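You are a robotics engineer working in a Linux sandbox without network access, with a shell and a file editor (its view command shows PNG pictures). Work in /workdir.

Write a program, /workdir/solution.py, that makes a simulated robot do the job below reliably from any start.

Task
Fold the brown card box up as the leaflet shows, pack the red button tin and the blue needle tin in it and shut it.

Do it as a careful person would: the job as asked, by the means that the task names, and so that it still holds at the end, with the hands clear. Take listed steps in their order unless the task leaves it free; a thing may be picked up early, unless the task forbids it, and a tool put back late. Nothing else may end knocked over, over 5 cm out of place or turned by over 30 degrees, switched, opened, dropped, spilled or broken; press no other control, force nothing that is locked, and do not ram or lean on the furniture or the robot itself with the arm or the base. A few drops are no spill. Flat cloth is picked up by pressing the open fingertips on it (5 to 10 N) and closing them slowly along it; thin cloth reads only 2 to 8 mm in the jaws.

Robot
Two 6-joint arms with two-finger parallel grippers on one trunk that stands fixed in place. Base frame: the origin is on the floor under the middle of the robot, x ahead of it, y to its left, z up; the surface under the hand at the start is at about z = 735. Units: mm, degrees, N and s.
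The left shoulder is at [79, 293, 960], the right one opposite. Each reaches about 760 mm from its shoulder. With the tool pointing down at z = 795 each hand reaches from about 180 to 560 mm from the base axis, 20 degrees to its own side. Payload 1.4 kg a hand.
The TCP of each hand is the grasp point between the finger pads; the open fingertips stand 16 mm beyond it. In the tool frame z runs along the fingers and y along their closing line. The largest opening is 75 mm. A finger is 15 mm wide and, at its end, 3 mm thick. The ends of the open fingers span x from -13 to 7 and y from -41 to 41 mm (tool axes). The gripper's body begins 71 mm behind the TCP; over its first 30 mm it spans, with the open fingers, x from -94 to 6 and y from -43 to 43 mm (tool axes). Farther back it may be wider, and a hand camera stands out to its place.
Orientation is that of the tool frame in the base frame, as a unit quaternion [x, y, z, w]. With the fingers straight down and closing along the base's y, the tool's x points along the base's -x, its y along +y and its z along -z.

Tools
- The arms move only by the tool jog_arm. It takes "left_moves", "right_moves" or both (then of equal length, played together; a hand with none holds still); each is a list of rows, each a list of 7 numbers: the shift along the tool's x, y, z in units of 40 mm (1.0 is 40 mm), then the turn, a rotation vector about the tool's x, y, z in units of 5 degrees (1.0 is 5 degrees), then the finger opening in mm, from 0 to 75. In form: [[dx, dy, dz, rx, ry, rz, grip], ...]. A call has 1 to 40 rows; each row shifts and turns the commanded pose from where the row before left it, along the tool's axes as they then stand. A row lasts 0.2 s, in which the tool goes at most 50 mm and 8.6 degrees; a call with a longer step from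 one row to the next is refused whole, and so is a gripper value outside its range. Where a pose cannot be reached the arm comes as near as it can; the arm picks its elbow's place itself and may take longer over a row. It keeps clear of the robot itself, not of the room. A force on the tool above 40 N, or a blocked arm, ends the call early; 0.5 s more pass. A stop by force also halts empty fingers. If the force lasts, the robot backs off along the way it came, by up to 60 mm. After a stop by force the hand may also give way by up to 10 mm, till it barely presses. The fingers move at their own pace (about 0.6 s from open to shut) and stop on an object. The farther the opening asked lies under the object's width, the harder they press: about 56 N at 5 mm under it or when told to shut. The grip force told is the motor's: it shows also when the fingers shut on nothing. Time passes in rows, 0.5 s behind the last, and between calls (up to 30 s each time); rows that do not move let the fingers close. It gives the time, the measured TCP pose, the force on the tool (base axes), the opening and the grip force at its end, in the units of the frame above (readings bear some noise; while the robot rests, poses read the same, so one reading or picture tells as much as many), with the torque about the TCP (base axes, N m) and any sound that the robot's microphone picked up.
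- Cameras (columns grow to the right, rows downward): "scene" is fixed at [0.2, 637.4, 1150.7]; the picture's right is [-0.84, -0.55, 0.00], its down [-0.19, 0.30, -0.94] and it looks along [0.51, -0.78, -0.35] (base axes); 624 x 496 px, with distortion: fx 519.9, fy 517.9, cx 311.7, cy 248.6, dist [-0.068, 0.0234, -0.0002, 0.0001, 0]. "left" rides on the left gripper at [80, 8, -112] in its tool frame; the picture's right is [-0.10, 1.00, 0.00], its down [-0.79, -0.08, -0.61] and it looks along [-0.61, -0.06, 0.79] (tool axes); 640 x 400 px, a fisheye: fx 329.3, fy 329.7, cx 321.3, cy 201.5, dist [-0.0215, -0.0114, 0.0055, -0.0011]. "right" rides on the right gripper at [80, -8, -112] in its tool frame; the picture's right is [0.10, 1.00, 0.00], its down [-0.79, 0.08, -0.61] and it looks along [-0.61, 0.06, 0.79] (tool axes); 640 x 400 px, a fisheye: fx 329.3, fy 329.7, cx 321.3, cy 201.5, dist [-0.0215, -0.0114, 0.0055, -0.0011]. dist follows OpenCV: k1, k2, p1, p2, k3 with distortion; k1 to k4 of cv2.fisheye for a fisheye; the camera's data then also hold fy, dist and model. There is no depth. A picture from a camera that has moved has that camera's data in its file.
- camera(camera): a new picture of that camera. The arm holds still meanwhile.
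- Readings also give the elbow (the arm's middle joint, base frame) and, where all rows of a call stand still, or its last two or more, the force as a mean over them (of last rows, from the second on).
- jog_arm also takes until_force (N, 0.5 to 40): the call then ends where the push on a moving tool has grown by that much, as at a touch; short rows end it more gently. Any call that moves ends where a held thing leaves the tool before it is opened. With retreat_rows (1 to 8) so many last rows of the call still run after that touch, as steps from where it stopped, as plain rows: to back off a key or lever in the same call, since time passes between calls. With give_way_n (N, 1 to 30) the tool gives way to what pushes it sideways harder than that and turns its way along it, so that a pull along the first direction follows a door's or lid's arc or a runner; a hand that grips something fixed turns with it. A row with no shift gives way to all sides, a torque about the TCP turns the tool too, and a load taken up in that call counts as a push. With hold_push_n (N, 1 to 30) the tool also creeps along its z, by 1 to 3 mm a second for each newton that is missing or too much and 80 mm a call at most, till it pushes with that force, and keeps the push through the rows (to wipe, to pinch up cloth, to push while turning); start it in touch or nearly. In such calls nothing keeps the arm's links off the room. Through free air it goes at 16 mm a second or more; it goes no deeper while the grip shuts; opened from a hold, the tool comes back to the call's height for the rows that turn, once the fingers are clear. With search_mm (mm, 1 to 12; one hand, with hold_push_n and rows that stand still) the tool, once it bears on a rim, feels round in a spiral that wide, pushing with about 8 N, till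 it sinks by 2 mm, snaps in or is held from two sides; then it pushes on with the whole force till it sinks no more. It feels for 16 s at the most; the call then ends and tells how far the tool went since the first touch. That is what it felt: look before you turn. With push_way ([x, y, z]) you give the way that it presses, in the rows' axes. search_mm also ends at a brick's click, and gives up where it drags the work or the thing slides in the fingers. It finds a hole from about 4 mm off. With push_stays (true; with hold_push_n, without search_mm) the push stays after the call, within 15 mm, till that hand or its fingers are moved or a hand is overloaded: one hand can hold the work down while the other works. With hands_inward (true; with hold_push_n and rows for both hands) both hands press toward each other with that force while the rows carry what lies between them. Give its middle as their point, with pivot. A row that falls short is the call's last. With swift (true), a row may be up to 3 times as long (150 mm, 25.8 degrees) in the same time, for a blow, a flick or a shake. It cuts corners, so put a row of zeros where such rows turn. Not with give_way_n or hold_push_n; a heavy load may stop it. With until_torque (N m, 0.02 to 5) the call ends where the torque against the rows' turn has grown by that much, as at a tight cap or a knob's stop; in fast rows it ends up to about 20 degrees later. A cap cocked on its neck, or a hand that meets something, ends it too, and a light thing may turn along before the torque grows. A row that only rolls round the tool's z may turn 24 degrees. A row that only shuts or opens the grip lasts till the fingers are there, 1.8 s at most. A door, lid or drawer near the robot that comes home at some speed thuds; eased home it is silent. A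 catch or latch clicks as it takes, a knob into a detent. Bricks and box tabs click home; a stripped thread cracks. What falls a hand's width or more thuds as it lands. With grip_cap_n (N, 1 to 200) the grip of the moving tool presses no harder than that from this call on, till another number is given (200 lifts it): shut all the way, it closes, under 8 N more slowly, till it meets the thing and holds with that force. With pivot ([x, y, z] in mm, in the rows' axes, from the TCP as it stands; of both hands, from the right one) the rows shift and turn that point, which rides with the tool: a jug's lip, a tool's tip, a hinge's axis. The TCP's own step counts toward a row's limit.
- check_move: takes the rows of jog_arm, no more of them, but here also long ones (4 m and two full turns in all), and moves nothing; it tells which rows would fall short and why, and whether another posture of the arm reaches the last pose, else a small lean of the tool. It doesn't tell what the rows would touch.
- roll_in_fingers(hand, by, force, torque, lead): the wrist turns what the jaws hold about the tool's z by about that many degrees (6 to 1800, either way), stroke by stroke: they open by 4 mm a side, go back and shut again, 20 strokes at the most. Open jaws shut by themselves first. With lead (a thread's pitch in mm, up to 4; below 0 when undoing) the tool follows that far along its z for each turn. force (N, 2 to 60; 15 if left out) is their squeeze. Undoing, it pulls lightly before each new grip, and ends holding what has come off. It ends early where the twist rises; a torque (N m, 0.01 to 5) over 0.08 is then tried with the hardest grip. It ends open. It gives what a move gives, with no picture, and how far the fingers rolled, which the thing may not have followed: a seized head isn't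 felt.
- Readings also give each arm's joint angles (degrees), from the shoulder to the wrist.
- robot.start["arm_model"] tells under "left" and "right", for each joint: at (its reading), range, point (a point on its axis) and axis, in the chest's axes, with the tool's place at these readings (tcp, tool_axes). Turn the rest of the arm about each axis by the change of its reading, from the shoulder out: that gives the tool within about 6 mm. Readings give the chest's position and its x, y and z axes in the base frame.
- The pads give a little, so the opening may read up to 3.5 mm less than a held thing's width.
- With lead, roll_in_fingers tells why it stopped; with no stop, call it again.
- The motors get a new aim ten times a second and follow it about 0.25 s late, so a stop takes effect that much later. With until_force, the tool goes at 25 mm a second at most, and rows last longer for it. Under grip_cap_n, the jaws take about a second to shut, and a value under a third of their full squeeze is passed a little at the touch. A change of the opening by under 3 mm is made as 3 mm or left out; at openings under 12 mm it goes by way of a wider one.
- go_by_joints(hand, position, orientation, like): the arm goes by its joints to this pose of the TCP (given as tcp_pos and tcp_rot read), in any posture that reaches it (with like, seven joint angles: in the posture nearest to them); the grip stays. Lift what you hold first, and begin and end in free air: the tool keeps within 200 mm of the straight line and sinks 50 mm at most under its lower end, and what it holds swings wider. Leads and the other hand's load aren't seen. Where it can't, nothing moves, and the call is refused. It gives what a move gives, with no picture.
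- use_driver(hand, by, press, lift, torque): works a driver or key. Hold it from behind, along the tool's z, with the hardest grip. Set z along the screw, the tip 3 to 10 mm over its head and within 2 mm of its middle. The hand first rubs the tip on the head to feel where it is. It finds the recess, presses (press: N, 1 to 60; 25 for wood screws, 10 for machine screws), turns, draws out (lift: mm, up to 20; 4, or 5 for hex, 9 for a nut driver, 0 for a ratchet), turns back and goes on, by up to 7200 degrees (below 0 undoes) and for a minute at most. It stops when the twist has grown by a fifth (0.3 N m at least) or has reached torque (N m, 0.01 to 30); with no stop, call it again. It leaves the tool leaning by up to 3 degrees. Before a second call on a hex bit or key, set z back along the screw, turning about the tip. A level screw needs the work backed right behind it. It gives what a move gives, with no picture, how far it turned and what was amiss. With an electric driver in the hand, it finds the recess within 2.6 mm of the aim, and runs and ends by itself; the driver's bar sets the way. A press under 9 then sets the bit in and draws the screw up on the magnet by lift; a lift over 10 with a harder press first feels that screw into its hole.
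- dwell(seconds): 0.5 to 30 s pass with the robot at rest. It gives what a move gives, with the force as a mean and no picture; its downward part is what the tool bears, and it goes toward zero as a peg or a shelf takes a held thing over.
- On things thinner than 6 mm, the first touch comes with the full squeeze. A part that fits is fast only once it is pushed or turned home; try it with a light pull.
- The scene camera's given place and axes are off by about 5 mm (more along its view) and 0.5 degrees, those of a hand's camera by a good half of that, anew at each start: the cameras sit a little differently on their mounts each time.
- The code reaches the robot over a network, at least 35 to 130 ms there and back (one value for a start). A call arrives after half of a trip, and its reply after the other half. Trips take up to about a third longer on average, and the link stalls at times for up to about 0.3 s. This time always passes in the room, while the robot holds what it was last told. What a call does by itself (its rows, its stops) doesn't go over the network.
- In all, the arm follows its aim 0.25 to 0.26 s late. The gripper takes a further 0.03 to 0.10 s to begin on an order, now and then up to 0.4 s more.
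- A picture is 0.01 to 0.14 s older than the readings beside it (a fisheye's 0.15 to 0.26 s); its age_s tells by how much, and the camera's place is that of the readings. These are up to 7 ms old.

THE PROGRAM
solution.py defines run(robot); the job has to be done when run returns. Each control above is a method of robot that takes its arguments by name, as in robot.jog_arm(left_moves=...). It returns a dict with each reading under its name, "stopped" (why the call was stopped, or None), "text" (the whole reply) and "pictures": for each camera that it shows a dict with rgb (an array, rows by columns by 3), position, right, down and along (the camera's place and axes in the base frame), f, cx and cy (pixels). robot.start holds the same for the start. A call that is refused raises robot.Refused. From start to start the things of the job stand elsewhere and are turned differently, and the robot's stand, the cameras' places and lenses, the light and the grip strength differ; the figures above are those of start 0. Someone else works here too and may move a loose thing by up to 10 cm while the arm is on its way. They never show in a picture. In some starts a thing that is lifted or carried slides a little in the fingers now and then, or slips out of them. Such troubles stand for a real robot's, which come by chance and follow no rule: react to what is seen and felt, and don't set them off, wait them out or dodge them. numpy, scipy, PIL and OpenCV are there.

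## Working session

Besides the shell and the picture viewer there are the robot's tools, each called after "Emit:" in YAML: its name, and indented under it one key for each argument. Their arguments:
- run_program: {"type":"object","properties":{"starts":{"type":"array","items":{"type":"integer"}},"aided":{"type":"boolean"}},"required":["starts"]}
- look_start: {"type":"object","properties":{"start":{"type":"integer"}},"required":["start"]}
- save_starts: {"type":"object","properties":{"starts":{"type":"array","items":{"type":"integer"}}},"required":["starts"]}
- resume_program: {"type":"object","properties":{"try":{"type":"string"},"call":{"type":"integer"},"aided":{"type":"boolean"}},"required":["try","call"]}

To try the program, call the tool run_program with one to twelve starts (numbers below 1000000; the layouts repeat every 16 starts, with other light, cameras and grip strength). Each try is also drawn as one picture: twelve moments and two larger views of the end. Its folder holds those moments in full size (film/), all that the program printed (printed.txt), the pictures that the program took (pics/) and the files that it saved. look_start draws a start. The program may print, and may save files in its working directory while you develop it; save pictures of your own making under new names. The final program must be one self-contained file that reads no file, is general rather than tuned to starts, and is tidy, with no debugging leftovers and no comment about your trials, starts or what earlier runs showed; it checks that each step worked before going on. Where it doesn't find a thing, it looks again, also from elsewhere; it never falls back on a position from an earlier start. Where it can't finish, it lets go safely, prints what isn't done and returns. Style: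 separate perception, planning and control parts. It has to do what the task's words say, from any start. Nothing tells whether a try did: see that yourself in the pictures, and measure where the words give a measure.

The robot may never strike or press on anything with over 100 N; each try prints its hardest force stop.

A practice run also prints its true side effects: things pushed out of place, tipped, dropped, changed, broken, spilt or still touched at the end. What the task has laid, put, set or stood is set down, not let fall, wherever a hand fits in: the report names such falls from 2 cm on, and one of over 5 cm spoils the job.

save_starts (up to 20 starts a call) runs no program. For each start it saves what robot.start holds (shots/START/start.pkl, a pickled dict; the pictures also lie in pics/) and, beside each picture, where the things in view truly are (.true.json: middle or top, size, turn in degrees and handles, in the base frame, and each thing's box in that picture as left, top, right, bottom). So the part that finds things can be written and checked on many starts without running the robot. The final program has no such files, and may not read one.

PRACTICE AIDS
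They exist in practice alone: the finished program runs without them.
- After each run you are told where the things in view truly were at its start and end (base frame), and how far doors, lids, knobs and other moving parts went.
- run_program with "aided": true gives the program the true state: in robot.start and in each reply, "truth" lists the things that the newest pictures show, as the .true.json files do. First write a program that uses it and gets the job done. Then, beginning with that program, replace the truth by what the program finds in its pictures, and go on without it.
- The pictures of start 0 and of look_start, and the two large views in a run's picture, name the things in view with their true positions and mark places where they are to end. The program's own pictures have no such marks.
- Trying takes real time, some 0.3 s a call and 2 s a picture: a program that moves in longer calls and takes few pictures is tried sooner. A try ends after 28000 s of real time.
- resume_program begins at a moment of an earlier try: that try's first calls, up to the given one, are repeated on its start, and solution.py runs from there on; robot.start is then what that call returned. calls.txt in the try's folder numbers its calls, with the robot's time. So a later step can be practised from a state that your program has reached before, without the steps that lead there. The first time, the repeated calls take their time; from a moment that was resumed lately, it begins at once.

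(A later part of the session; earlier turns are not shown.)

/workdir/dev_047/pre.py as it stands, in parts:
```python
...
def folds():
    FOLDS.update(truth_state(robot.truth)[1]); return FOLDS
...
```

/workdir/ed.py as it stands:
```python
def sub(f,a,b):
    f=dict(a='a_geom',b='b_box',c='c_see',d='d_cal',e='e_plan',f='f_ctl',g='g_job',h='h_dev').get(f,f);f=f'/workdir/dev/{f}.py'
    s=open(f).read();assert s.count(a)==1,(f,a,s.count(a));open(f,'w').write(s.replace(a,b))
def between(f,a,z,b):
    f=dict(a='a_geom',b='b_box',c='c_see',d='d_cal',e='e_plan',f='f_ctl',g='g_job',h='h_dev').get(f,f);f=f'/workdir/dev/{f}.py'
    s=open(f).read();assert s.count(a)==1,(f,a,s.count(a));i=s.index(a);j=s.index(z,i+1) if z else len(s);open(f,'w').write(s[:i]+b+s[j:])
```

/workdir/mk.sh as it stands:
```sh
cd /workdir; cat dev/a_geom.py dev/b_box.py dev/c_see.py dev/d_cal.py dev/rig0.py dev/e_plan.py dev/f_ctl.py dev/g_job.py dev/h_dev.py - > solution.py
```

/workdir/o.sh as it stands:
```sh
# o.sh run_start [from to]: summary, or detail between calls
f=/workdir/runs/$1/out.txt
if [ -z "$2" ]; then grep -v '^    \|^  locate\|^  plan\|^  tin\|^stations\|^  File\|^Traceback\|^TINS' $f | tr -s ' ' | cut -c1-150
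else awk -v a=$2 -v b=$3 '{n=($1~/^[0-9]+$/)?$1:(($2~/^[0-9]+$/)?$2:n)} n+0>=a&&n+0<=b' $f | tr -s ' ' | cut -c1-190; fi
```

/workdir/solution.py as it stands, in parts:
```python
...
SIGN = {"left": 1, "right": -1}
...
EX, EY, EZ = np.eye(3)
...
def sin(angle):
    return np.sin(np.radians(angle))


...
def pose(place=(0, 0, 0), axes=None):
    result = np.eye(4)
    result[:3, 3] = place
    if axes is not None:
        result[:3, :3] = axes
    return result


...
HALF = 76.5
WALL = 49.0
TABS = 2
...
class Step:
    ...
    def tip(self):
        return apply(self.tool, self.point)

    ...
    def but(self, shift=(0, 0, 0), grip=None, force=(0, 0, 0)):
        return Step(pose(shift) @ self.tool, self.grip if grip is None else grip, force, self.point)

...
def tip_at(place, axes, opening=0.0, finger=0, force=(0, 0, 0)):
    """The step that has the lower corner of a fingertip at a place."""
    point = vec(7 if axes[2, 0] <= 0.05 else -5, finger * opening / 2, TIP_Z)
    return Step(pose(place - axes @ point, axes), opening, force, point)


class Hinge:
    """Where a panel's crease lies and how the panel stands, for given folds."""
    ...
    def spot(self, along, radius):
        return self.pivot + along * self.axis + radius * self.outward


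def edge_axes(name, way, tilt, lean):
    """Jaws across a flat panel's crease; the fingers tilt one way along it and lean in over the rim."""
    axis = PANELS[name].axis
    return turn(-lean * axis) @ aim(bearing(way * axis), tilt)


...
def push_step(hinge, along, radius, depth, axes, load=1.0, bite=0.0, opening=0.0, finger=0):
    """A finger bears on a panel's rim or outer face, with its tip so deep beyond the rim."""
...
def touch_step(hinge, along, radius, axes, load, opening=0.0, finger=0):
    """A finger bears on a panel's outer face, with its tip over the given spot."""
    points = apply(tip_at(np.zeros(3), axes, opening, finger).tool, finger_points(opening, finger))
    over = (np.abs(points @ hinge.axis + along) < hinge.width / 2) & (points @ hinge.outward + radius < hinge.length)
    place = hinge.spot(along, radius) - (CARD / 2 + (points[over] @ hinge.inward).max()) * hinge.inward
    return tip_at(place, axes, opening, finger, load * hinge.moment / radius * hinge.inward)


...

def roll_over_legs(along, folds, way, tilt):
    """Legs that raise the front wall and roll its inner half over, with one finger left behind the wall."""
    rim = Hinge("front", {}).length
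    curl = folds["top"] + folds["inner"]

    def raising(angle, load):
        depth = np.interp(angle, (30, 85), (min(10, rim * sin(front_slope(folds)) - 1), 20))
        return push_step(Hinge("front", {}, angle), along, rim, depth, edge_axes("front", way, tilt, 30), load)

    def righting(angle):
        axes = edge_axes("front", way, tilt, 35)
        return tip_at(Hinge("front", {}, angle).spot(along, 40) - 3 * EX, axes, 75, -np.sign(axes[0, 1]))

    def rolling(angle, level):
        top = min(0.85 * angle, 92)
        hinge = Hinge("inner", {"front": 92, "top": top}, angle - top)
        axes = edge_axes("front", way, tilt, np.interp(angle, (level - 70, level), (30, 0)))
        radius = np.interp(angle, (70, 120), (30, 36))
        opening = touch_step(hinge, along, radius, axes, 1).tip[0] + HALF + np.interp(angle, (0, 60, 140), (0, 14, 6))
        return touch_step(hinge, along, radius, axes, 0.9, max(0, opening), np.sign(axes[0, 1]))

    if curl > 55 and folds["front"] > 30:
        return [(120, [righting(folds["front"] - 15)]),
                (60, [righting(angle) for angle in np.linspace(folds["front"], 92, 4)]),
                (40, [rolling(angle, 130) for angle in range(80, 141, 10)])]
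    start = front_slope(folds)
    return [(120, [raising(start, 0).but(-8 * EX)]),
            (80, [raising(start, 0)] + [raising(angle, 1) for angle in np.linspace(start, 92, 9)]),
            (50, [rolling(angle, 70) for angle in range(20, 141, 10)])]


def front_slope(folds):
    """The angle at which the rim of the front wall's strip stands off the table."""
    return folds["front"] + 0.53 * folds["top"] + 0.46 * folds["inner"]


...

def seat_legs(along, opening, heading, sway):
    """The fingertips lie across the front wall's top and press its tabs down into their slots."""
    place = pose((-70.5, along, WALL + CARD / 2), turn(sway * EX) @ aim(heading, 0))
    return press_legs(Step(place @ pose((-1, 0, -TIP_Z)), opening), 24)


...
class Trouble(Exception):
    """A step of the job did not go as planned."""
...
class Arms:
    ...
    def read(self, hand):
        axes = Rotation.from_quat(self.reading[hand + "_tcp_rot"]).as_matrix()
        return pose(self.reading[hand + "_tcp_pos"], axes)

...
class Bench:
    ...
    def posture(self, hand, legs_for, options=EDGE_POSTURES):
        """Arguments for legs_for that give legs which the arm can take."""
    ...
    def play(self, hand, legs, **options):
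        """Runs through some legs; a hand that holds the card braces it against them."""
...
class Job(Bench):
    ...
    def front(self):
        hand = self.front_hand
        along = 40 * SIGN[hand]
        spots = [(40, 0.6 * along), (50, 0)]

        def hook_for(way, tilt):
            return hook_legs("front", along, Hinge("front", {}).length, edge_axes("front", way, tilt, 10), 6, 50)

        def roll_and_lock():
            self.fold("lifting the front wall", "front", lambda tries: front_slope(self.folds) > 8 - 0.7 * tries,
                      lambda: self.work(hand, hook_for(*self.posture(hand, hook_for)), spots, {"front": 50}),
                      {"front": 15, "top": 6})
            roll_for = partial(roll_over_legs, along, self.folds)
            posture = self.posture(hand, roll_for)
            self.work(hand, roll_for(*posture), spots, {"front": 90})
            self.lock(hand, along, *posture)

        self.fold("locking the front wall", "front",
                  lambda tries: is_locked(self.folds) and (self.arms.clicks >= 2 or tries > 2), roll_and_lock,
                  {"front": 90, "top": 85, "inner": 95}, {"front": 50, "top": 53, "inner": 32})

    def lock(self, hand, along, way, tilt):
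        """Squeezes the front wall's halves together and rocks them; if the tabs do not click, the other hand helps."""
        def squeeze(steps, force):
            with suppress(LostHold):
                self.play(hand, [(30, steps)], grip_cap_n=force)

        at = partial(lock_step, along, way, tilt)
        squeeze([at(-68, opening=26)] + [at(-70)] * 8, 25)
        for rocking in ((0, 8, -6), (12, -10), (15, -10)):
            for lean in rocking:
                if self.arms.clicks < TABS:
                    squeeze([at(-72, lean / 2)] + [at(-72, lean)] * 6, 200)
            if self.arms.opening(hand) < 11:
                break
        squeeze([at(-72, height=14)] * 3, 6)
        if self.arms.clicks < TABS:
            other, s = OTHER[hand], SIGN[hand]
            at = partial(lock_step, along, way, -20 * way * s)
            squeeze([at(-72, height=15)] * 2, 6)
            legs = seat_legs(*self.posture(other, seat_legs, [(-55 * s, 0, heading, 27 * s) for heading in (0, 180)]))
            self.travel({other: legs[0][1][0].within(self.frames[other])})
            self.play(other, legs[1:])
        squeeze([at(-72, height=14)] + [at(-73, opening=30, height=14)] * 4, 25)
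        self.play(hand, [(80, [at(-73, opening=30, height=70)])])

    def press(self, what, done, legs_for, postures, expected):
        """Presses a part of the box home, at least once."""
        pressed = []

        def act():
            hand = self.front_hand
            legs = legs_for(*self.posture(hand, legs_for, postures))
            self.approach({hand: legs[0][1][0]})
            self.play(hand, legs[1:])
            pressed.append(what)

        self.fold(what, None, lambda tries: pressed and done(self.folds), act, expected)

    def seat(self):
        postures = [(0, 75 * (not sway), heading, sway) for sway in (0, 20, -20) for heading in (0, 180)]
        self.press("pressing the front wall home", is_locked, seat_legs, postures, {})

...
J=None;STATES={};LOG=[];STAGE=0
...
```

```bash
cd /workdir && for r in 047_start0 047_start5 047_start7 047_start8 048_start4 048_start9 048_start11; do echo == $r; n=$(grep -n 'click' runs/$r/out.txt | head -1 | cut -d: -f1); sed -n "$((n-14)),$((n+3))p" runs/$r/out.txt | grep -v locate | tr -s ' ' | cut -c1-170 | tail -14; done
```

```text
== 047_start0
 231 l [-142.5 39.6 76.1] e[ 0.2 -0.4 -1.3] F[-7 -1 2] <438 2 736 y-54 t0> front=33 inner=14 lfe=77 ls=85 rs=85 top=15
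 232 l [-153.5 41.4 88.7] e[ 0.4 1.4 -2. ] F[3 2 0] front=9 inner=-1 lfe=75 top=-1
LOOK 237 t399 [432 2 y-55]<438 2 y-54> q0.81 front=7/9 top=0/-1
 plan l ease 55 z[ 0.5 0.3 -0.8]; hold [50. 0.] ease 27 apart 48 card 1
 243 r [50.6 -3.7 -1.5] e[ 0.6 -3.7 -1.5] F[ 0 1 17] 
 244 l [-70.7 41.8 88.9] e[6.5 1.8 4.5] F[-5 -2 2] <438 2 736 y-55 t0> front=87 inner=6 lfe=89 ls=80 rfe=89 rs=82 top=8
 245 l [-46.2 41.8 22.8] e[-1.7 1.8 1.6] F[3 1 4] w41.3/1.6N inner=52 ls=90 rs=90 top=87
 246 l [-66.1 41. 15.1] e[3.9 1. 5.1] F[-6 -3 8] w19.5/20.2N front=89 inner=75
 247 l [-67.3 40.3 15.2] e[4.7 0.3 5.2] F[-5 -1 10] w16.0/45.8N inner=93 top=75
 248 l [-70. 41.5 15.1] e[2. 1.5 5.1] F[ 6 2 12] w12.1/56.2N <438 2 737 y-54 t0> inner=108 top=68
!! 249 ['heard: click, click']
 249 l [-71.2 39.9 15.4] e[ 0.8 -0.1 5.4] F[-10 -1 8] w9.4/56.9N <438 2 737 y-54 t1> inner=99 top=82
 250 l [-72.4 39.9 12.5] e[ 0.6 -0.1 2.5] F[-1 0 2] <438 2 736 y-54 t0> inner=101 top=78
 251 l [-73.3 40.3 67.7] e[-0.3 0.3 -2.3] F[-1 0 -2] 
== 047_start5
 275 l [-133.5 40.9 76.7] e[ 9.2 0.9 -0.7] F[-6 -3 1] front=41 inner=12 lfe=79 ls=84 rfe=80 rs=84 top=14
 276 l [-152.7 41.4 89.8] e[ 1.2 1.4 -0.9] F[ 3 1 -2] front=15 inner=0 lfe=76 rfe=77 top=2
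LOOK 281 t528 [433 2 y-55]<438 0 y-55> q0.81 front=14/15 top=4/2
 plan l ease 56 z[ 0.5 0.3 -0.8]; hold [50. 0.] ease 26 apart 48 card 2
 287 r [50.9 -3.4 -2.3] e[ 0.9 -3.4 -2.3] F[-2 1 19] 
 288 l [-72.5 40.9 87.5] e[4.6 0.9 3.1] F[-6 -3 1] front=88 inner=6 lfe=89 ls=81 rfe=89 rs=82 top=9
 289 l [-48.5 41.6 21.2] e[-4.1 1.6 -0.1] F[2 2 3] w43.0/0.8N inner=51 ls=90 rs=90 top=89
 290 l [-67.7 41.3 13.9] e[2.3 1.3 3.9] F[-1 -1 10] w20.3/22.3N front=90 inner=76 top=86
 291 l [-72.7 40.3 13.9] e[-0.7 0.3 3.9] F[-4 -2 7] w8.5/47.5N <439 0 736 y-55 t0> inner=110 top=70
 292 l [-71.7 42. 13.8] e[0.3 2. 3.8] F[ 7 3 11] w11.5/53.7N <439 0 737 y-55 t0> top=67
!! 293 ['heard: click, click']
 293 l [-72.8 40.4 15.2] e[-0.8 0.4 5.2] F[-10 -1 9] w9.6/54.2N <439 0 738 y-56 t1> inner=100 top=80
 294 l [-73.7 40.3 10.9] e[-0.7 0.3 0.9] F[0 0 1] <439 -1 736 y-56 t0> top=79
 295 l [-73.4 40.6 66.8] e[-0.4 0.6 -3.2] F[ 0 0 -3] <439 0 736 y-56 t0>
== 047_start7
LOOK 252 t430 [429 4 y-55]<434 -11 y-58> q0.83 front=16/17 top=2/1
 plan l ease 54 z[ 0.5 0.3 -0.8]; hold [50. 0.] ease 25 apart 47 card 4
 258 r [51.6 -3.2 -1.9] e[ 1.6 -3.2 -1.9] F[ 0 2 15] <434 -11 736 y-58 t0>
 259 l [-73.1 41.9 88.6] e[4. 1.9 4.2] F[-5 -2 1] <434 -12 736 y-58 t0> front=88 inner=6 lfe=89 ls=79 rfe=89 rs=81 top=8
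 260 l [-45.5 42.6 22.4] e[-1. 2.6 1.2] F[-1 -1 4] front=86 inner=58 ls=90 rs=90 top=79
 261 l [-67.4 40.9 13.5] e[2.6 0.9 3.5] F[-2 0 8] w19.5/22.2N front=90 inner=78 top=84
 262 l [-72.3 40.2 13.5] e[-0.3 0.2 3.5] F[-4 0 8] w8.4/51.2N inner=111 top=69
 263 l [-71.7 41.3 13.8] e[0.3 1.3 3.8] F[ 7 4 10] w11.3/50.9N inner=113 top=64
 264 l [-72. 40.3 15.5] e[-0. 0.3 5.5] F[-4 1 7] w9.7/50.9N <434 -12 738 y-58 t1> inner=102 top=78
 265 l [-72. 42. 13.8] e[-0. 2. 3.8] F[ 2 -1 8] w13.7/51.0N <435 -11 737 y-57 t0> inner=107 top=67
!! 266 ['heard: click, click']
 266 l [-71.6 41.3 18.2] e[0.4 1.3 8.2] F[-10 2 13] w10.5/50.8N <436 -11 740 y-58 t3> back=3 inner=98 top=82
 267 l [-72.9 40.9 10.8] e[0.1 0.9 0.8] F[1 0 0] <436 -11 736 y-58 t0> back=0 inner=103 top=76
 268 l [-73.7 39.7 66.7] e[-0.7 -0.3 -3.3] F[ 0 0 -2] 
== 047_start8
LOOK 228 t391 [432 3 y-55]<440 -11 y-57> q0.84 front=14/14 top=4/2
 plan l ease 58 z[ 0.5 0.3 -0.8]; hold [50. 0.] ease 26 apart 48 card 3
 234 r [52.5 -2.5 -2.3] e[ 2.5 -2.5 -2.3] F[ 1 1 20] 
 235 l [-71.8 41.6 88. ] e[5.3 1.6 3.6] F[-5 -1 0] front=88 inner=6 lfe=89 ls=82 rfe=89 rs=82 top=9
 236 l [-47.5 42.5 22.4] e[-3.1 2.5 1.1] F[2 0 3] inner=55 ls=90 rs=90 top=82
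 237 l [-68.2 42. 14.4] e[1.8 2. 4.4] F[-3 -1 9] w19.9/22.2N front=90 inner=71 top=89
 238 l [-69.3 40.8 14.4] e[2.7 0.8 4.4] F[-1 1 11] w16.0/41.2N inner=90 top=77
 239 l [-72.4 42. 14.8] e[-0.4 2. 4.8] F[ 4 1 11] w11.6/50.9N inner=108 top=68
 240 l [-73. 40.9 15.1] e[-1. 0.9 5.1] F[-10 0 8] w9.8/51.0N <441 -11 737 y-58 t1> inner=104 top=76
 241 l [-70.6 42.6 15.1] e[1.4 2.6 5.1] F[ 4 2 11] w13.9/51.6N <441 -11 736 y-58 t0> inner=114 top=58
!! 242 ['heard: click, click']
 242 l [-72.7 41.5 16.8] e[-0.7 1.5 6.8] F[-10 0 12] w11.1/50.8N <442 -11 739 y-58 t2> back=2 inner=95 top=85
 243 l [-74. 41. 10.4] e[-1. 1. 0.4] F[0 0 1] <442 -11 736 y-58 t0> back=0 inner=102 top=77
 244 l [-73.3 42.2 67. ] e[-0.3 2.2 -3. ] F[ 1 1 -1] 
== 048_start4
LOOK 226 t418 [435 3 y-56]<445 -2 y-56> q0.82 front=14/15 top=4/4
 tin 226 blue [ 436. -339.] y109 fit 1.26 ([439.0, -339.0, 744.0], -79.0, 0)
 tin 226 red [469. 306.] y-10 fit 1.38 ([478.0, 297.0, 744.0], -159.0, 0)
 plan l ease 58 z[ 0.5 0.3 -0.8]; hold [50. 0.] ease 28 apart 47 card 2 fing 6 z[-0.4 0.4 -0.8]
 232 r [51.1 -4.3 -2.2] e[ 1.1 -4.3 -2.2] F[-2 -3 15] <445 -2 736 y-56 t0>
 233 l [-71. 41.1 87.1] e[6.2 1.1 2.7] F[-5 -2 1] front=88 inner=6 lfe=89 ls=80 rfe=89 rs=81 top=12
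 234 l [-49.4 42. 21.2] e[-5. 2. -0.] F[2 0 3] inner=46 ls=90 rs=90 top=94
 235 l [-70.1 40.7 14.1] e[-0.1 0.7 4.1] F[-1 0 9] w17.7/22.8N front=90 inner=88 top=78
 236 l [-73.8 40.4 14.1] e[-1.8 0.4 4.1] F[ 1 2 10] w8.3/53.1N <446 -2 736 y-57 t0> inner=111 top=69
 237 l [-73. 41.3 14.1] e[-1. 1.3 4.1] F[ 7 3 12] w11.2/52.8N <446 -2 737 y-56 t0> inner=113 top=65
!! 238 ['heard: click, click']
 238 l [-73.7 41.2 16.2] e[-1.7 1.2 6.2] F[-9 0 10] w9.6/53.1N <447 -2 738 y-57 t1> inner=101 top=79
 239 l [-74. 40.7 10.6] e[-1. 0.7 0.6] F[1 0 1] <447 -2 736 y-57 t0> inner=103 top=76
 240 l [-73.8 40.9 67.2] e[-0.8 0.9 -2.8] F[ 2 1 -1] 
== 048_start9
LOOK 255 t478 [413 2 y-55]<408 5 y-54> q0.82 front=13/14 top=3/3 rs=84/84
 tin 255 blue [ 302. -324.] y105 fit 0.90 ([298.0, -319.0, 744.0], -74.0, 0)
 tin 255 red [261. 294.] y0 fit 1.14 ([251.0, 291.0, 744.0], 120.0, 0)
 plan l ease 42 z[ 0.5 0.3 -0.8]; hold [50. 0.] ease 32 apart 30 card 2 fing 7 z[-0.3 0.3 -0.9]
 261 r [52.4 -2.9 -1.8] e[ 2.4 -2.9 -1.8] F[ 0 -2 16] 
 262 l [-71.9 39.5 86.5] e[ 5.2 -0.5 2.1] F[-4 -1 2] front=88 inner=6 lfe=89 ls=81 rfe=89 rs=81 top=10
 263 l [-47.3 40.8 21.1] e[-2.9 0.8 -0.2] F[3 2 2] inner=47 ls=90 rs=90 top=92
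 264 l [-68.6 39.5 13.6] e[ 1.4 -0.5 3.6] F[-5 -3 8] w18.8/21.1N front=90 inner=83 top=81
 265 l [-72.9 39.1 13.6] e[-0.9 -0.9 3.6] F[0 0 6] w8.4/57.4N <409 5 736 y-55 t0> inner=110 top=70
 266 l [-72.7 40.4 13.6] e[-0.7 0.4 3.6] F[ 8 2 11] w11.2/57.7N <408 5 737 y-54 t0> inner=112 top=66
!! 267 ['heard: click, click']
 267 l [-73.1 38.6 15.3] e[-1.1 -1.4 5.3] F[-10 -1 10] w9.6/58.2N <409 5 738 y-55 t1> inner=101 top=79
 268 l [-72.2 41. 11.5] e[0.8 1. 1.5] F[0 0 1] <409 5 736 y-55 t0> top=77
 269 l [-71.4 39.9 67.5] e[ 1.6 -0.1 -2.5] F[ 0 0 -3] 
== 048_start11
 tin 248 red [320. 318.] y-8 fit 1.29 ([328.0, 313.0, 744.0], -56.0, 0)
 plan l ease 59 z[ 0.5 0.3 -0.8]; hold [50. 0.] ease 25 apart 31 card -1 fing 7 z[-0.1 0.4 -0.9]
 254 r [50.2 -4.7 -2.1] e[ 0.2 -4.7 -2.1] F[-2 -1 16] 
 255 l [-73.7 40.8 88. ] e[3.5 0.8 3.6] F[-5 -2 0] front=88 inner=6 lfe=89 ls=81 rfe=89 rs=81 top=8
 256 l [-48.9 41.6 20.6] e[-4.5 1.6 -0.6] F[-1 -1 1] inner=53 ls=90 rs=90 top=87
 257 l [-69.2 41.7 13.6] e[0.8 1.7 3.6] F[-1 0 9] w21.3/21.6N front=90 inner=71 top=89
 258 l [-74.2 40.8 13.6] e[-2.2 0.8 3.6] F[-2 -2 8] w8.4/47.7N <436 -1 736 y-56 t0> inner=110 top=70
 259 l [-73.7 42.6 14. ] e[-1.7 2.6 4. ] F[ 8 0 12] w11.4/55.4N top=67
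 260 l [-74.1 40.5 15.3] e[-2.1 0.5 5.3] F[-9 0 7] w9.5/55.1N <436 -1 738 y-56 t1> inner=102 top=78
 261 l [-72.3 43.4 13.7] e[-0.3 3.4 3.7] F[ 7 -1 10] w14.1/55.0N <436 -1 737 y-56 t0> inner=107 top=72
!! 262 ['heard: click, click']
 262 l [-73.9 41.2 17.7] e[-1.9 1.2 7.7] F[-12 1 13] w10.6/54.9N <437 -1 740 y-57 t3> back=3 inner=96 top=84
 263 l [-74.9 40.8 10.3] e[-1.9 0.8 0.3] F[2 0 0] <437 -1 736 y-57 t0> back=0 top=82
 264 l [-76.4 41.7 67.4] e[-3.4 1.7 -2.6] F[ 0 1 -3] 
```

```bash
cd /workdir
sh mk.sh <<'E'
RESUME='048_start3/254'
def main():
    J.split=1
    hand=J.front_hand; along=40*SIGN[hand]
    roll_for=partial(roll_over_legs,along,J.folds); posture=J.posture(hand,roll_for)
    J.play(hand,roll_for(*posture)[1:],grip_cap_n=25)
E
python3 -c "import ast;ast.parse(open('solution.py').read())"
```

```text
(no output)
```

Emit:
resume_program:
  try: "048_start3"
  call: 254
  aided: true

```text
start 3: the program ran to its end; ended at 474 s after 23 calls; force stops 0; side effects: kit box is still touched; kit box inner is still touched; kit box right back ear is still touched; picture: runs/050_start3/film.png
truly, at the start (base frame, mm): brown card box middle [453.0, -28.0, 736.0], turned -121.0 degrees; red button tin middle [614.0, 155.0, 744.0], turned -143.0 degrees; brown card box inside top [454.0, -29.0, 738.0], turned -121.0 degrees; blue needle tin middle [301.0, -177.0, 744.0], turned -105.0 degrees; brown card box right front ear middle [313.0, -61.0, 736.0], turned to -0.0 degrees (shut 90.0, open 0.0); brown card box right side middle [401.0, -114.0, 736.0], turned to -0.0 degrees (shut 90.0, open 0.0); brown card box front wall middle [366.0, 25.0, 736.0], turned to -0.0 degrees (shut 90.0, open 0.0); brown card box wall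 top middle [342.0, 39.0, 736.0], turned to -0.0 degrees (shut 90.0, open 0.0); brown card box inner wall middle [318.0, 53.0, 736.0], turned to 0.0 degrees (shut 90.0, open 0.0); brown card box right back ear middle [487.0, -166.0, 736.0], turned to 0.0 degrees (shut 90.0, open 0.0); brown card box back wall middle [539.0, -80.0, 736.0], turned to -0.0 degrees (shut 90.0, open 0.0); brown card box left front ear middle [417.0, 112.0, 736.0], turned to -0.0 degrees (shut 90.0, open 0.0); brown card box left side middle [505.0, 59.0, 736.0], turned to -0.0 degrees (shut 90.0, open 0.0); brown card box right lid wing middle [578.0, -209.0, 736.0], turned to 0.0 degrees (shut 90.0, open 0.0); brown card box left back ear middle [591.0, 7.0, 736.0], turned to 0.0 degrees (shut 90.0, open 0.0); brown card box lid middle [622.0, -129.0, 736.0], turned to 0.0 degrees (shut 90.0, open 0.0)
truly, at the end (base frame, mm): brown card box middle [449.0, -21.0, 736.0], turned -145.0 degrees; red button tin middle [553.0, 291.0, 744.0], turned -53.0 degrees; brown card box inside top [450.0, -23.0, 738.0], turned -145.0 degrees; blue needle tin middle [258.0, -262.0, 744.0], turned -105.0 degrees; brown card box left front ear middle [448.0, 67.0, 763.0], turned to 89.3 degrees (shut 90.0, open 0.0); brown card box inner wall middle [416.0, 26.0, 771.0], turned to 91.3 degrees (shut 90.0, open 0.0); brown card box wall top middle [406.0, 41.0, 788.0], turned to 50.5 degrees (shut 90.0, open 0.0); brown card box back wall middle [506.0, -105.0, 736.0], turned to 0.0 degrees (shut 90.0, open 0.0); brown card box front wall middle [405.0, 42.0, 761.0], turned to 88.0 degrees (shut 90.0, open 0.0); brown card box right back ear middle [451.0, -116.0, 763.0], turned to 76.9 degrees (shut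 90.0, open 0.0); brown card box left back ear middle [537.0, -58.0, 763.0], turned to 76.1 degrees (shut 90.0, open 0.0); brown card box left side middle [513.0, 23.0, 761.0], turned to 85.6 degrees (shut 90.0, open 0.0); brown card box right front ear middle [366.0, 11.0, 763.0], turned to 89.3 degrees (shut 90.0, open 0.0); brown card box right side middle [384.0, -66.0, 761.0], turned to 85.4 degrees (shut 90.0, open 0.0); brown card box lid middle [561.0, -184.0, 737.0], turned to -0.0 degrees (shut 90.0, open 0.0); brown card box right lid wing middle [488.0, -238.0, 737.0], turned to 0.2 degrees (shut 90.0, open 0.0)
truly, parts that move: brown card box right front ear turns from 90 (shut) to 0 (open) degrees: -0 at the start, -76.9 to 133.1 on the way, 89.3 at the end; brown card box right side turns from 90 (shut) to 0 (open) degrees: -0 at the start, -0 to 160.4 on the way, 85.4 at the end; brown card box front wall turns from 90 (shut) to 0 (open) degrees: -0 at the start, -0 to 91.1 on the way, 88 at the end; brown card box wall top turns from 90 (shut) to 0 (open) degrees: -0 at the start, -1.5 to 64.1 on the way, 50.5 at the end; brown card box inner wall turns from 90 (shut) to 0 (open) degrees: 0 at the start, -1.2 to 91.3 on the way, 91.3 at the end; brown card box right back ear turns from 90 (shut) to 0 (open) degrees: 0 at the start, -76.9 to 133.7 on the way, 76.9 at the end; brown card box back wall turns from 90 (shut) to 0 (open) degrees: -0 at the start, -0 to 0.2 on the way, 0 at the end; brown card box left front ear turns from 90 (shut) to 0 (open) degrees: -0 at the start, -49.5 to 129.6 on the way, 89.3 at the end
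```

```bash
cd /workdir && sh o.sh 050_start3 254 300; ls runs/050_start3 runs/050_start3/film
```

```text
 255 l [-176.9 38.6 17.8] e[-1.2 -1.4 0.4] F[-3 -1 1] <449 -21 736 y-55 t0> front=16 lbe=76 lfe=75 ls=81 rbe=77 rfe=77 rs=84
 256 l [-175.1 39.8 18.6] e[ 0.6 -0.2 1.2] F[-3 -1 0] 
 257 l [-168.7 40. 34.5] e[1.4 0. 0.9] F[-2 1 -3] front=24
 258 l [-161. 40.2 48.1] e[0.8 0.2 0.5] F[-4 0 -2] front=31 inner=3 top=3
 259 l [-150.3 40.3 60. ] e[-0.1 0.3 0.6] F[-3 1 -2] front=36 inner=6 top=7
 260 l [-135.6 40.6 70. ] e[1.4 0.6 0.8] F[-5 -1 1] front=45 inner=8 lfe=77 ls=80 rfe=81 top=9
 261 l [-118.6 40.3 80. ] e[3.3 0.3 3.3] F[-6 -1 0] front=56 lfe=80 rfe=84
 262 l [-103.5 40.7 84.3] e[2.8 0.7 2.8] F[-5 -2 0] front=67 lfe=84 rfe=86
 263 l [-88.2 40.9 86.7] e[2.9 0.9 3.2] F[-5 -2 0] front=77 lfe=86 rfe=88
 264 l [-74.6 40.7 87.5] e[2.5 0.7 3.1] F[-3 -1 3] front=86 inner=6 lfe=89 top=7
 265 l [-56.5 40.8 88.8] e[7.7 0.8 4.1] F[-7 -1 1] front=91 inner=13 lfe=93 rfe=95 top=15
 266 l [-50. 40.7 86.5] e[8.1 0.7 4.1] F[-6 -2 3] rfe=97 top=24
 267 l [-43.1 40.9 82.8] e[9.6 0.9 3.9] F[-5 0 2] lfe=96 top=33
 268 l [-37.8 40.7 78.3] e[10. 0.7 3.6] F[-6 -1 3] top=42
 269 l [-33.6 40.6 71.8] e[10.2 0.6 2.2] F[-6 -2 4] inner=21 rfe=95 top=44
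 270 l [-31.4 40.5 65.4] e[9.4 0.5 1.5] F[-6 -2 3] lfe=98 ls=82 top=53
 271 l [-30.4 40.8 60.3] e[7.2 0.8 2.6] F[-1 -1 4] w49.7/0.1N top=60
 272 l [-31.7 39.9 51.8] e[ 3.8 -0.1 0.9] F[-2 -1 4] front=88 inner=29 lfe=94 ls=85 top=64
 273 l [-33.7 39.7 44.3] e[ 1. -0.3 0.3] F[-4 -1 5] inner=45 rfe=93 top=59
 274 l [-37.6 40.1 37.2] e[-2.6 0.1 0.1] F[3 0 4] front=86 inner=62 lfe=89 rfe=89 top=56
 275 l [-41.8 39.6 30.8] e[-5.4 -0.4 -0.1] F[-3 -1 4] w49.9/0.4N inner=75 top=53
 276 l [-46.3 40.2 26.5] e[-6.2 0.2 0.8] F[3 1 4] w45.9/0.8N inner=85 top=51
 277 l [-48.8 40.5 22.5] e[-4.4 0.5 1.3] F[3 1 5] front=88 inner=91
runs/050_start3:
calls.txt
film
film.png
log.pkl
out.txt
printed.txt
solution.py
states.pkl

runs/050_start3/film:
00_0s.png
01_25s.png
02_52s.png
03_72s.png
04_97s.png
05_128s.png
06_169s.png
07_212s.png
08_266s.png
09_315s.png
10_394s.png
11_474s.png
```

```bash
cd /workdir
sh mk.sh <<'E'
RESUME='050_start3/277'
def main():
    hand=J.front_hand; along=40*SIGN[hand]
    roll_for=partial(roll_over_legs,along,J.folds); posture=J.posture(hand,roll_for);print(posture)
    at=partial(lock_step,along,*posture)
    def squeeze(steps, force):
        with suppress(LostHold): J.play(hand, [(30, steps)], grip_cap_n=force)
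    squeeze([at(-68, opening=26)] + [at(-70)] * 8, 25)
    for k in range(5):
        h=10-k
        squeeze([at(-72,height=h)]*5,200)
        for lean in (-6,-10,-14):
            if J.arms.clicks<2: squeeze([at(-72+0.2*lean,lean,height=h).but(force=lean*EZ)]*3,200)
        if J.arms.clicks>=2: break
        squeeze([at(-74,-14,height=h)]*3,6)
        squeeze([at(-72,0,height=h-1)]*3,6)
    squeeze([at(-72, height=12)] + [at(-73, opening=30, height=14)] * 4, 6)
    J.play(hand, [(80, [at(-73, opening=30, height=70)])])
E
python3 -c "import ast;ast.parse(open('solution.py').read())"
```

```text
(no output)
```

Emit:
resume_program:
  try: "050_start3"
  call: 277
  aided: true

```text
start 3: the program ran to its end; ended at 517 s after 47 calls; force stops 0; side effects: kit box is still touched; picture: runs/051_start3/film.png
truly, at the start (base frame, mm): brown card box middle [453.0, -28.0, 736.0], turned -121.0 degrees; red button tin middle [614.0, 155.0, 744.0], turned -143.0 degrees; brown card box inside top [454.0, -29.0, 738.0], turned -121.0 degrees; blue needle tin middle [301.0, -177.0, 744.0], turned -105.0 degrees; brown card box right front ear middle [313.0, -61.0, 736.0], turned to -0.0 degrees (shut 90.0, open 0.0); brown card box right side middle [401.0, -114.0, 736.0], turned to -0.0 degrees (shut 90.0, open 0.0); brown card box front wall middle [366.0, 25.0, 736.0], turned to -0.0 degrees (shut 90.0, open 0.0); brown card box wall top middle [342.0, 39.0, 736.0], turned to -0.0 degrees (shut 90.0, open 0.0); brown card box inner wall middle [318.0, 53.0, 736.0], turned to 0.0 degrees (shut 90.0, open 0.0); brown card box right back ear middle [487.0, -166.0, 736.0], turned to 0.0 degrees (shut 90.0, open 0.0); brown card box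 back wall middle [539.0, -80.0, 736.0], turned to -0.0 degrees (shut 90.0, open 0.0); brown card box left front ear middle [417.0, 112.0, 736.0], turned to -0.0 degrees (shut 90.0, open 0.0); brown card box left side middle [505.0, 59.0, 736.0], turned to -0.0 degrees (shut 90.0, open 0.0); brown card box right lid wing middle [578.0, -209.0, 736.0], turned to 0.0 degrees (shut 90.0, open 0.0); brown card box left back ear middle [591.0, 7.0, 736.0], turned to 0.0 degrees (shut 90.0, open 0.0); brown card box lid middle [622.0, -129.0, 736.0], turned to 0.0 degrees (shut 90.0, open 0.0)
truly, at the end (base frame, mm): brown card box middle [452.0, -23.0, 736.0], turned -145.0 degrees; red button tin middle [553.0, 291.0, 744.0], turned -53.0 degrees; brown card box inside top [453.0, -25.0, 738.0], turned -145.0 degrees; blue needle tin middle [258.0, -262.0, 744.0], turned -105.0 degrees; brown card box back wall middle [510.0, -106.0, 737.0], turned to 0.0 degrees (shut 90.0, open 0.0); brown card box wall top middle [410.0, 37.0, 786.0], turned to 76.8 degrees (shut 90.0, open 0.0); brown card box right back ear middle [457.0, -117.0, 762.0], turned to 76.1 degrees (shut 90.0, open 0.0); brown card box left front ear middle [449.0, 64.0, 762.0], turned to 89.6 degrees (shut 90.0, open 0.0); brown card box left back ear middle [539.0, -59.0, 762.0], turned to 76.1 degrees (shut 90.0, open 0.0); brown card box inner wall middle [412.0, 34.0, 763.0], turned to 102.1 degrees (shut 90.0, open 0.0); brown card box front wall middle [408.0, 40.0, 761.0], turned to 89.6 degrees (shut 90.0, open 0.0); brown card box right side middle [389.0, -68.0, 761.0], turned to 88.8 degrees (shut 90.0, open 0.0); brown card box left side middle [515.0, 21.0, 761.0], turned to 88.8 degrees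 (shut 90.0, open 0.0); brown card box right front ear middle [371.0, 9.0, 762.0], turned to 89.6 degrees (shut 90.0, open 0.0); brown card box lid middle [565.0, -184.0, 737.0], turned to -0.0 degrees (shut 90.0, open 0.0); brown card box right lid wing middle [493.0, -239.0, 737.0], turned to 0.2 degrees (shut 90.0, open 0.0)
truly, parts that move: brown card box right front ear turns from 90 (shut) to 0 (open) degrees: -0 at the start, -0 to 98.3 on the way, 89.6 at the end; brown card box right side turns from 90 (shut) to 0 (open) degrees: -0 at the start, -0 to 88.8 on the way, 88.8 at the end; brown card box front wall turns from 90 (shut) to 0 (open) degrees: -0 at the start, -0 to 91.1 on the way, 89.6 at the end; brown card box wall top turns from 90 (shut) to 0 (open) degrees: -0 at the start, -0 to 80.2 on the way, 76.8 at the end; brown card box inner wall turns from 90 (shut) to 0 (open) degrees: 0 at the start, 0 to 119.7 on the way, 102.1 at the end; brown card box right back ear turns from 90 (shut) to 0 (open) degrees: 0 at the start, 0 to 77.4 on the way, 76.1 at the end; brown card box back wall turns from 90 (shut) to 0 (open) degrees: -0 at the start, -0 to 4.4 on the way, 0 at the end; brown card box left front ear turns from 90 (shut) to 0 (open) degrees: -0 at the start, -0 to 97.6 on the way, 89.6 at the end
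```

```bash
cd /workdir && sh o.sh 051_start3 254 400; head -2 runs/051_start3/out.txt
```

```text
 278 l [-65.6 40.1 16.1] e[2.4 0.1 6.1] F[-5 -2 8] <449 -21 736 y-56 t0> front=89 inner=102 lbe=76 lfe=90 ls=86 rbe=77 rfe=90 rs=86 top=51
 279 l [-72.1 39.8 13.2] e[-2.1 -0.2 3.2] F[-4 -1 2] w10.4/3.1N inner=118 rs=88 top=59
 280 l [-72.6 39.5 13.1] e[-2.6 -0.5 3.1] F[3 1 6] w8.5/37.6N front=90 inner=120 ls=88
 281 l [-72.6 39.5 13.1] e[-2.6 -0.5 3.1] F[3 1 6] w8.5/37.6N 
 282 l [-72.6 39.5 13.1] e[-2.6 -0.5 3.1] F[3 1 5] w8.5/37.4N 
 283 l [-72.6 39.5 13.1] e[-2.6 -0.5 3.1] F[3 1 5] w8.5/37.4N 
 284 l [-72.6 39.5 13.1] e[-2.6 -0.5 3.1] F[3 1 7] w8.5/37.1N 
 285 l [-72.6 39.5 13.1] e[-2.6 -0.5 3.1] F[3 2 6] w8.5/37.6N 
 286 l [-72.6 39.5 13.1] e[-2.6 -0.5 3.1] F[2 1 6] w8.5/37.6N 
 287 l [-73.1 39.9 13.1] e[-1.1 -0.1 3.1] F[3 1 7] w8.5/37.6N 
 288 l [-73.1 39.9 13.1] e[-1.1 -0.1 3.1] F[4 1 6] w8.5/37.3N 
 289 l [-73.1 39.9 13.1] e[-1.1 -0.1 3.1] F[3 1 6] w8.5/37.6N 
 290 l [-73.1 39.9 13.1] e[-1.1 -0.1 3.1] F[4 1 5] w8.5/37.6N 
 291 l [-73.1 39.9 13.1] e[-1.1 -0.1 3.1] F[3 1 6] w8.5/37.1N 
 292 l [-73.8 38.7 12.4] e[-0.6 -1.3 2.4] F[-11 -4 11] w9.7/44.5N <449 -21 737 y-56 t0> inner=116 top=63
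 293 l [-73.7 38.7 12.4] e[-0.5 -1.3 2.4] F[-10 -2 9] w9.7/45.1N <449 -22 737 y-56 t0>
 294 l [-73.5 38.7 12.4] e[-0.3 -1.3 2.4] F[-9 -2 9] w9.7/45.4N 
 295 l [-73.9 39.2 14.1] e[ 0.1 -0.8 4.1] F[-12 -2 14] w11.5/54.1N <449 -22 738 y-56 t1> inner=112 top=68
 296 l [-73.8 39.2 13.6] e[ 0.2 -0.8 3.6] F[-11 -1 14] w11.7/54.0N <450 -22 738 y-56 t1>
 297 l [-73.8 39.4 13.2] e[ 0.2 -0.6 3.2] F[-11 -3 14] w11.9/54.1N 
 298 l [-74.8 39.3 12.3] e[ 0. -0.7 2.3] F[-13 -3 16] w14.6/54.0N <450 -22 737 y-56 t1> inner=105 top=75
 299 l [-74.7 39.1 11.3] e[ 0.1 -0.9 1.3] F[-7 0 15] w14.8/54.0N <450 -22 737 y-56 t0>
 300 l [-74.5 39.1 11.2] e[ 0.3 -0.9 1.2] F[-8 0 15] w14.8/54.5N 
 301 l [-75.3 39.9 12.8] e[-1.3 -0.1 2.8] F[-5 0 3] w15.8/6.3N <450 -22 736 y-56 t0>
 302 l [-75.3 39.9 12.8] e[-1.3 -0.1 2.8] F[-5 1 3] w15.8/6.4N 
 303 l [-75.3 39.9 12.8] e[-1.3 -0.1 2.8] F[-5 0 4] w15.8/6.8N 
!! 304 ['stopped in row 2 (left hand): the held thing left the tool; the commanded pose is now the measured one']
 305 l [-71.8 38.6 7.9] e[ 0.2 -1.4 -1.1] F[ 4 1 -2] w8.8/22.4N <450 -22 737 y-56 t0> inner=107 top=73
 306 l [-71.9 38.7 7.9] e[ 0.1 -1.3 -1.1] F[ 5 2 -1] w8.8/22.4N 
 307 l [-71.9 38.7 7.9] e[ 0.1 -1.3 -1.1] F[ 5 2 -2] w8.8/22.2N 
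 308 l [-71.9 38.7 7.9] e[ 0.1 -1.3 -1.1] F[ 4 1 -2] w8.8/22.4N 
 309 l [-71.9 38.7 7.9] e[ 0.1 -1.3 -1.1] F[ 4 1 -2] w8.8/22.6N 
 310 l [-72.1 37.8 10.8] e[ 1.1 -2.2 1.8] F[-7 -1 7] w9.0/53.8N <450 -21 739 y-56 t2> back=2
 311 l [-72. 37.7 10.8] e[ 1.2 -2.3 1.8] F[-7 -2 6] w9.0/53.5N <451 -21 739 y-56 t2>
 312 l [-72. 37.8 10.8] e[ 1.2 -2.2 1.8] F[-7 -1 6] w9.0/53.4N 
 313 l [-71.4 38.3 14.6] e[ 2.6 -1.7 5.6] F[-12 -1 16] w9.7/53.9N <452 -22 742 y-56 t4> back=4 top=75
 314 l [-71.3 38.3 14.7] e[ 2.7 -1.7 5.7] F[-11 -1 15] w9.7/54.4N inner=105
 315 l [-71.1 38.3 14.7] e[ 2.9 -1.7 5.7] F[-11 0 14] w9.7/54.0N 
!! 316 ['heard: click, click']
 316 l [-72.1 38.7 15.5] e[ 2.7 -1.3 6.5] F[-13 -2 19] w11.9/54.2N inner=101 top=80
 317 l [-71.9 38.8 15.1] e[ 2.9 -1.2 6.1] F[-12 -1 19] w12.1/53.7N 
 318 l [-71.9 38.9 15. ] e[ 2.9 -1.1 6. ] F[-11 -1 18] w12.1/54.2N 
 319 l [-70.6 38.6 11.3] e[ 1.4 -1.4 -0.7] F[ 3 1 -3] w8.8/24.9N <452 -23 738 y-55 t1> back=1
 320 l [-71. 39.8 13.5] e[ 2. -0.2 -0.5] F[ 4 1 -1] <452 -23 736 y-55 t0> top=77
 321 l [-71.1 39.8 13.5] e[ 1.9 -0.2 -0.5] F[ 4 1 -2] 
 322 l [-71.1 39.8 13.5] e[ 1.9 -0.2 -0.5] F[ 4 2 -1] 
 323 l [-71.1 39.8 13.5] e[ 1.9 -0.2 -0.5] F[ 3 0 -1] 
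 324 l [-73.2 39.6 68.5] e[-0.2 -0.4 -1.5] F[ 2 1 -2] 
(1, 15)
     278 l [-65.6 40.1 16.1] e[2.4 0.1 6.1] F[-5 -2 8] <449 -21 736 y-56 t0> front=89 inner=102 lbe=76 lfe=90 ls=86 rbe=77 rfe=90 rs=86 top=51
```

```bash
cd /workdir
python3 - <<'E'
exec(open('/workdir/ed.py').read())
between('g','    def lock(self, hand','    def press(self, what','''    def lock(self, hand, along, way, tilt):
        """Squeezes the front wall's halves together and works the tabs down into their slots till they click.

        Leaning over the box, the shut jaws draw the inner half down; they come back with a light grip.
        """
        def squeeze(steps, force):
            with suppress(LostHold):
                self.play(hand, [(30, steps)], grip_cap_n=force)

        at = partial(lock_step, along, way, tilt)
        squeeze([at(-68, opening=26)] + [at(-70)] * 8, 25)
        if self.arms.opening(hand) > 30:
            raise Trouble("the front wall has not rolled over")
        squeeze([at(-72)] * 7, 200)
        for lean in (8, 12, 15):
            if self.arms.opening(hand) > 11.5:  # the tabs drag on the floor, and leaning outward lifts them
                squeeze([at(-72, lean / 2)] + [at(-72, lean)] * 6 + [at(-72)] * 5, 200)
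        for height, lean in product((10, 9, 8, 8, 8), (0, -6, -10, -14)):
            if self.arms.clicks < TABS:
                step = at(-72 + 0.2 * lean, lean, height=height)
                squeeze([step.but(force=lean * EZ)] * 5, 200 if lean else 6)
        squeeze([at(-72, height=12)] * 2, 6)
        squeeze([at(-73, opening=30, height=14)] * 4, 6)
        self.play(hand, [(80, [at(-73, opening=30, height=70)])])

''')
between('e','def roll_over_legs','def front_slope','''def roll_over_legs(along, folds, way, tilt):
    """Legs that raise the front wall and roll its inner half over, with one finger left behind the wall."""
    rim = Hinge("front", {}).length
    start = front_slope(folds)

    def raising(angle, load):
        depth = np.interp(angle, (30, 85), (min(10, rim * sin(start) - 1), 29))
        return push_step(Hinge("front", {}, angle), along, rim, depth, edge_axes("front", way, tilt, 30), load)

    def rolling(angle):
        top = min(0.85 * angle, 92)
        hinge = Hinge("inner", {"front": 92, "top": top}, angle - top)
        axes = edge_axes("front", way, tilt, np.interp(angle, (0, 70), (30, 0)))
        radius = np.interp(angle, (60, 120), (20, 36))  # a short lever bends the outer of the two creases first
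        opening = touch_step(hinge, along, radius, axes, 1).tip[0] + HALF + np.interp(angle, (0, 60, 140), (0, 14, 6))
        return touch_step(hinge, along, radius, axes, 0.9, max(0, opening), np.sign(axes[0, 1]))

    return [(120, [raising(start, 0).but(-8 * EX)]),
            (80, [raising(start, 0)] + [raising(angle, 1) for angle in np.linspace(start, 92, 9)]),
            (50, [rolling(angle) for angle in range(20, 141, 10)])]


def righting_legs(along, folds, way, tilt):
    """Legs that stand a curled front wall up with one finger and bring the other down on its inner half."""
    def at(angle, height=40, lean=35, opening=75):
        axes = edge_axes("front", way, tilt, lean)
        return tip_at(Hinge("front", {}, angle).spot(along, height) - 2 * EX, axes, opening, -np.sign(axes[0, 1]),
                      np.interp(angle, (55, 90), (0, 4)) * EX)

    return [(120, [at(folds["front"] - 15).but()]),
            (60, [at(angle) for angle in np.linspace(folds["front"], 92, 4)]),
            (40, [at(92, 40, 35, 42)] * 3 + [at(92, 36, 15, 40), at(92, 22, 0, 34)])]


''')
sub('g','''            roll_for = partial(roll_over_legs, along, self.folds)
''','''            curled = self.folds["top"] + self.folds["inner"] > 55 and self.folds["front"] > 30
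            roll_for = partial(righting_legs if curled else roll_over_legs, along, self.folds)
''')
sub('g','''{"front": 90, "top": 85, "inner": 95}, {"front": 50, "top": 53, "inner": 32})''','''{"front": 90, "top": 85, "inner": 95}, *({"front": 51, "top": 50, "inner": inner} for inner in (32, 66)))''')
sub('e','def seat_legs(along, opening, heading, sway):','def seat_legs(opening, heading, sway):')
sub('e','pose((-70.5, along, WALL','pose((-70.5, 0, WALL')
sub('g','postures = [(0, 75 * (not sway), heading, sway)','postures = [(75 * (not sway), heading, sway)')
E
sh mk.sh <<'E'
RESUME='048_start3/254'
def main():
    J.split=2
    hand=J.front_hand; along=40*SIGN[hand]
    roll_for=partial(roll_over_legs,along,J.folds); posture=J.posture(hand,roll_for)
    J.play(hand,roll_for(*posture)[1:],grip_cap_n=25)
    J.split=99
    J.lock(hand,along,*posture)
E
python3 -c "import ast;ast.parse(open('solution.py').read())"; grep -n "def lock" -A3 solution.py | head; grep -c "def press(" solution.py
```

```text
1108:def lock_step(along, way, tilt, x, lean=0.0, opening=0.0, height=10.0):
1109-    """The jaws stand across both halves of the front wall."""
1110-    return tip_at(vec(x, along, height), edge_axes("front", way, tilt, lean), opening)
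1111-
--
1841:    def lock(self, hand, along, way, tilt):
1842-        """Squeezes the front wall's halves together and works the tabs down into their slots till they click.
1843-
1844-        Leaning over the box, the shut jaws draw the inner half down; they come back with a light grip.
1
```

Emit:
resume_program:
  try: "048_start3"
  call: 254
  aided: true

```text
start 3: the program ran to its end; ended at 509 s after 37 calls; force stops 0; side effects: kit box is still touched; picture: runs/052_start3/film.png
truly, at the start (base frame, mm): brown card box middle [453.0, -28.0, 736.0], turned -121.0 degrees; red button tin middle [614.0, 155.0, 744.0], turned -143.0 degrees; brown card box inside top [454.0, -29.0, 738.0], turned -121.0 degrees; blue needle tin middle [301.0, -177.0, 744.0], turned -105.0 degrees; brown card box right front ear middle [313.0, -61.0, 736.0], turned to -0.0 degrees (shut 90.0, open 0.0); brown card box right side middle [401.0, -114.0, 736.0], turned to -0.0 degrees (shut 90.0, open 0.0); brown card box front wall middle [366.0, 25.0, 736.0], turned to -0.0 degrees (shut 90.0, open 0.0); brown card box wall top middle [342.0, 39.0, 736.0], turned to -0.0 degrees (shut 90.0, open 0.0); brown card box inner wall middle [318.0, 53.0, 736.0], turned to 0.0 degrees (shut 90.0, open 0.0); brown card box right back ear middle [487.0, -166.0, 736.0], turned to 0.0 degrees (shut 90.0, open 0.0); brown card box back wall middle [539.0, -80.0, 736.0], turned to -0.0 degrees (shut 90.0, open 0.0); brown card box left front ear middle [417.0, 112.0, 736.0], turned to -0.0 degrees (shut 90.0, open 0.0); brown card box left side middle [505.0, 59.0, 736.0], turned to -0.0 degrees (shut 90.0, open 0.0); brown card box right lid wing middle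 [578.0, -209.0, 736.0], turned to 0.0 degrees (shut 90.0, open 0.0); brown card box left back ear middle [591.0, 7.0, 736.0], turned to 0.0 degrees (shut 90.0, open 0.0); brown card box lid middle [622.0, -129.0, 736.0], turned to 0.0 degrees (shut 90.0, open 0.0)
truly, at the end (base frame, mm): brown card box middle [452.0, -23.0, 737.0], turned -145.0 degrees; red button tin middle [553.0, 291.0, 744.0], turned -53.0 degrees; brown card box inside top [453.0, -24.0, 738.0], turned -145.0 degrees; blue needle tin middle [258.0, -262.0, 744.0], turned -105.0 degrees; brown card box back wall middle [511.0, -106.0, 737.0], turned to -0.0 degrees (shut 90.0, open 0.0); brown card box wall top middle [410.0, 37.0, 786.0], turned to 76.2 degrees (shut 90.0, open 0.0); brown card box right back ear middle [458.0, -117.0, 761.0], turned to 75.9 degrees (shut 90.0, open 0.0); brown card box left back ear middle [540.0, -59.0, 761.0], turned to 76.0 degrees (shut 90.0, open 0.0); brown card box left front ear middle [449.0, 64.0, 761.0], turned to 89.6 degrees (shut 90.0, open 0.0); brown card box inner wall middle [412.0, 34.0, 763.0], turned to 102.7 degrees (shut 90.0, open 0.0); brown card box front wall middle [408.0, 40.0, 761.0], turned to 89.6 degrees (shut 90.0, open 0.0); brown card box right side middle [390.0, -67.0, 761.0], turned to 89.4 degrees (shut 90.0, open 0.0); brown card box left side middle [515.0, 21.0, 761.0], turned to 89.3 degrees (shut 90.0, open 0.0); brown card box right front ear middle [371.0, 9.0, 761.0], turned to 89.6 degrees (shut 90.0, open 0.0); brown card box lid middle [566.0, -184.0, 736.0], turned to 0.0 degrees (shut 90.0, open 0.0); brown card box right lid wing middle [494.0, -239.0, 737.0], turned to 0.2 degrees (shut 90.0, open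 0.0)
truly, parts that move: brown card box right front ear turns from 90 (shut) to 0 (open) degrees: -0 at the start, -0 to 104.2 on the way, 89.6 at the end; brown card box right side turns from 90 (shut) to 0 (open) degrees: -0 at the start, -0 to 89.4 on the way, 89.4 at the end; brown card box front wall turns from 90 (shut) to 0 (open) degrees: -0 at the start, -0 to 91.6 on the way, 89.6 at the end; brown card box wall top turns from 90 (shut) to 0 (open) degrees: -0 at the start, -0 to 78.9 on the way, 76.2 at the end; brown card box inner wall turns from 90 (shut) to 0 (open) degrees: 0 at the start, 0 to 120.9 on the way, 102.7 at the end; brown card box right back ear turns from 90 (shut) to 0 (open) degrees: 0 at the start, 0 to 77.4 on the way, 75.9 at the end; brown card box back wall turns from 90 (shut) to 0 (open) degrees: -0 at the start, -0 to 4.7 on the way, -0 at the end; brown card box left front ear turns from 90 (shut) to 0 (open) degrees: -0 at the start, -0 to 98.2 on the way, 89.6 at the end
```

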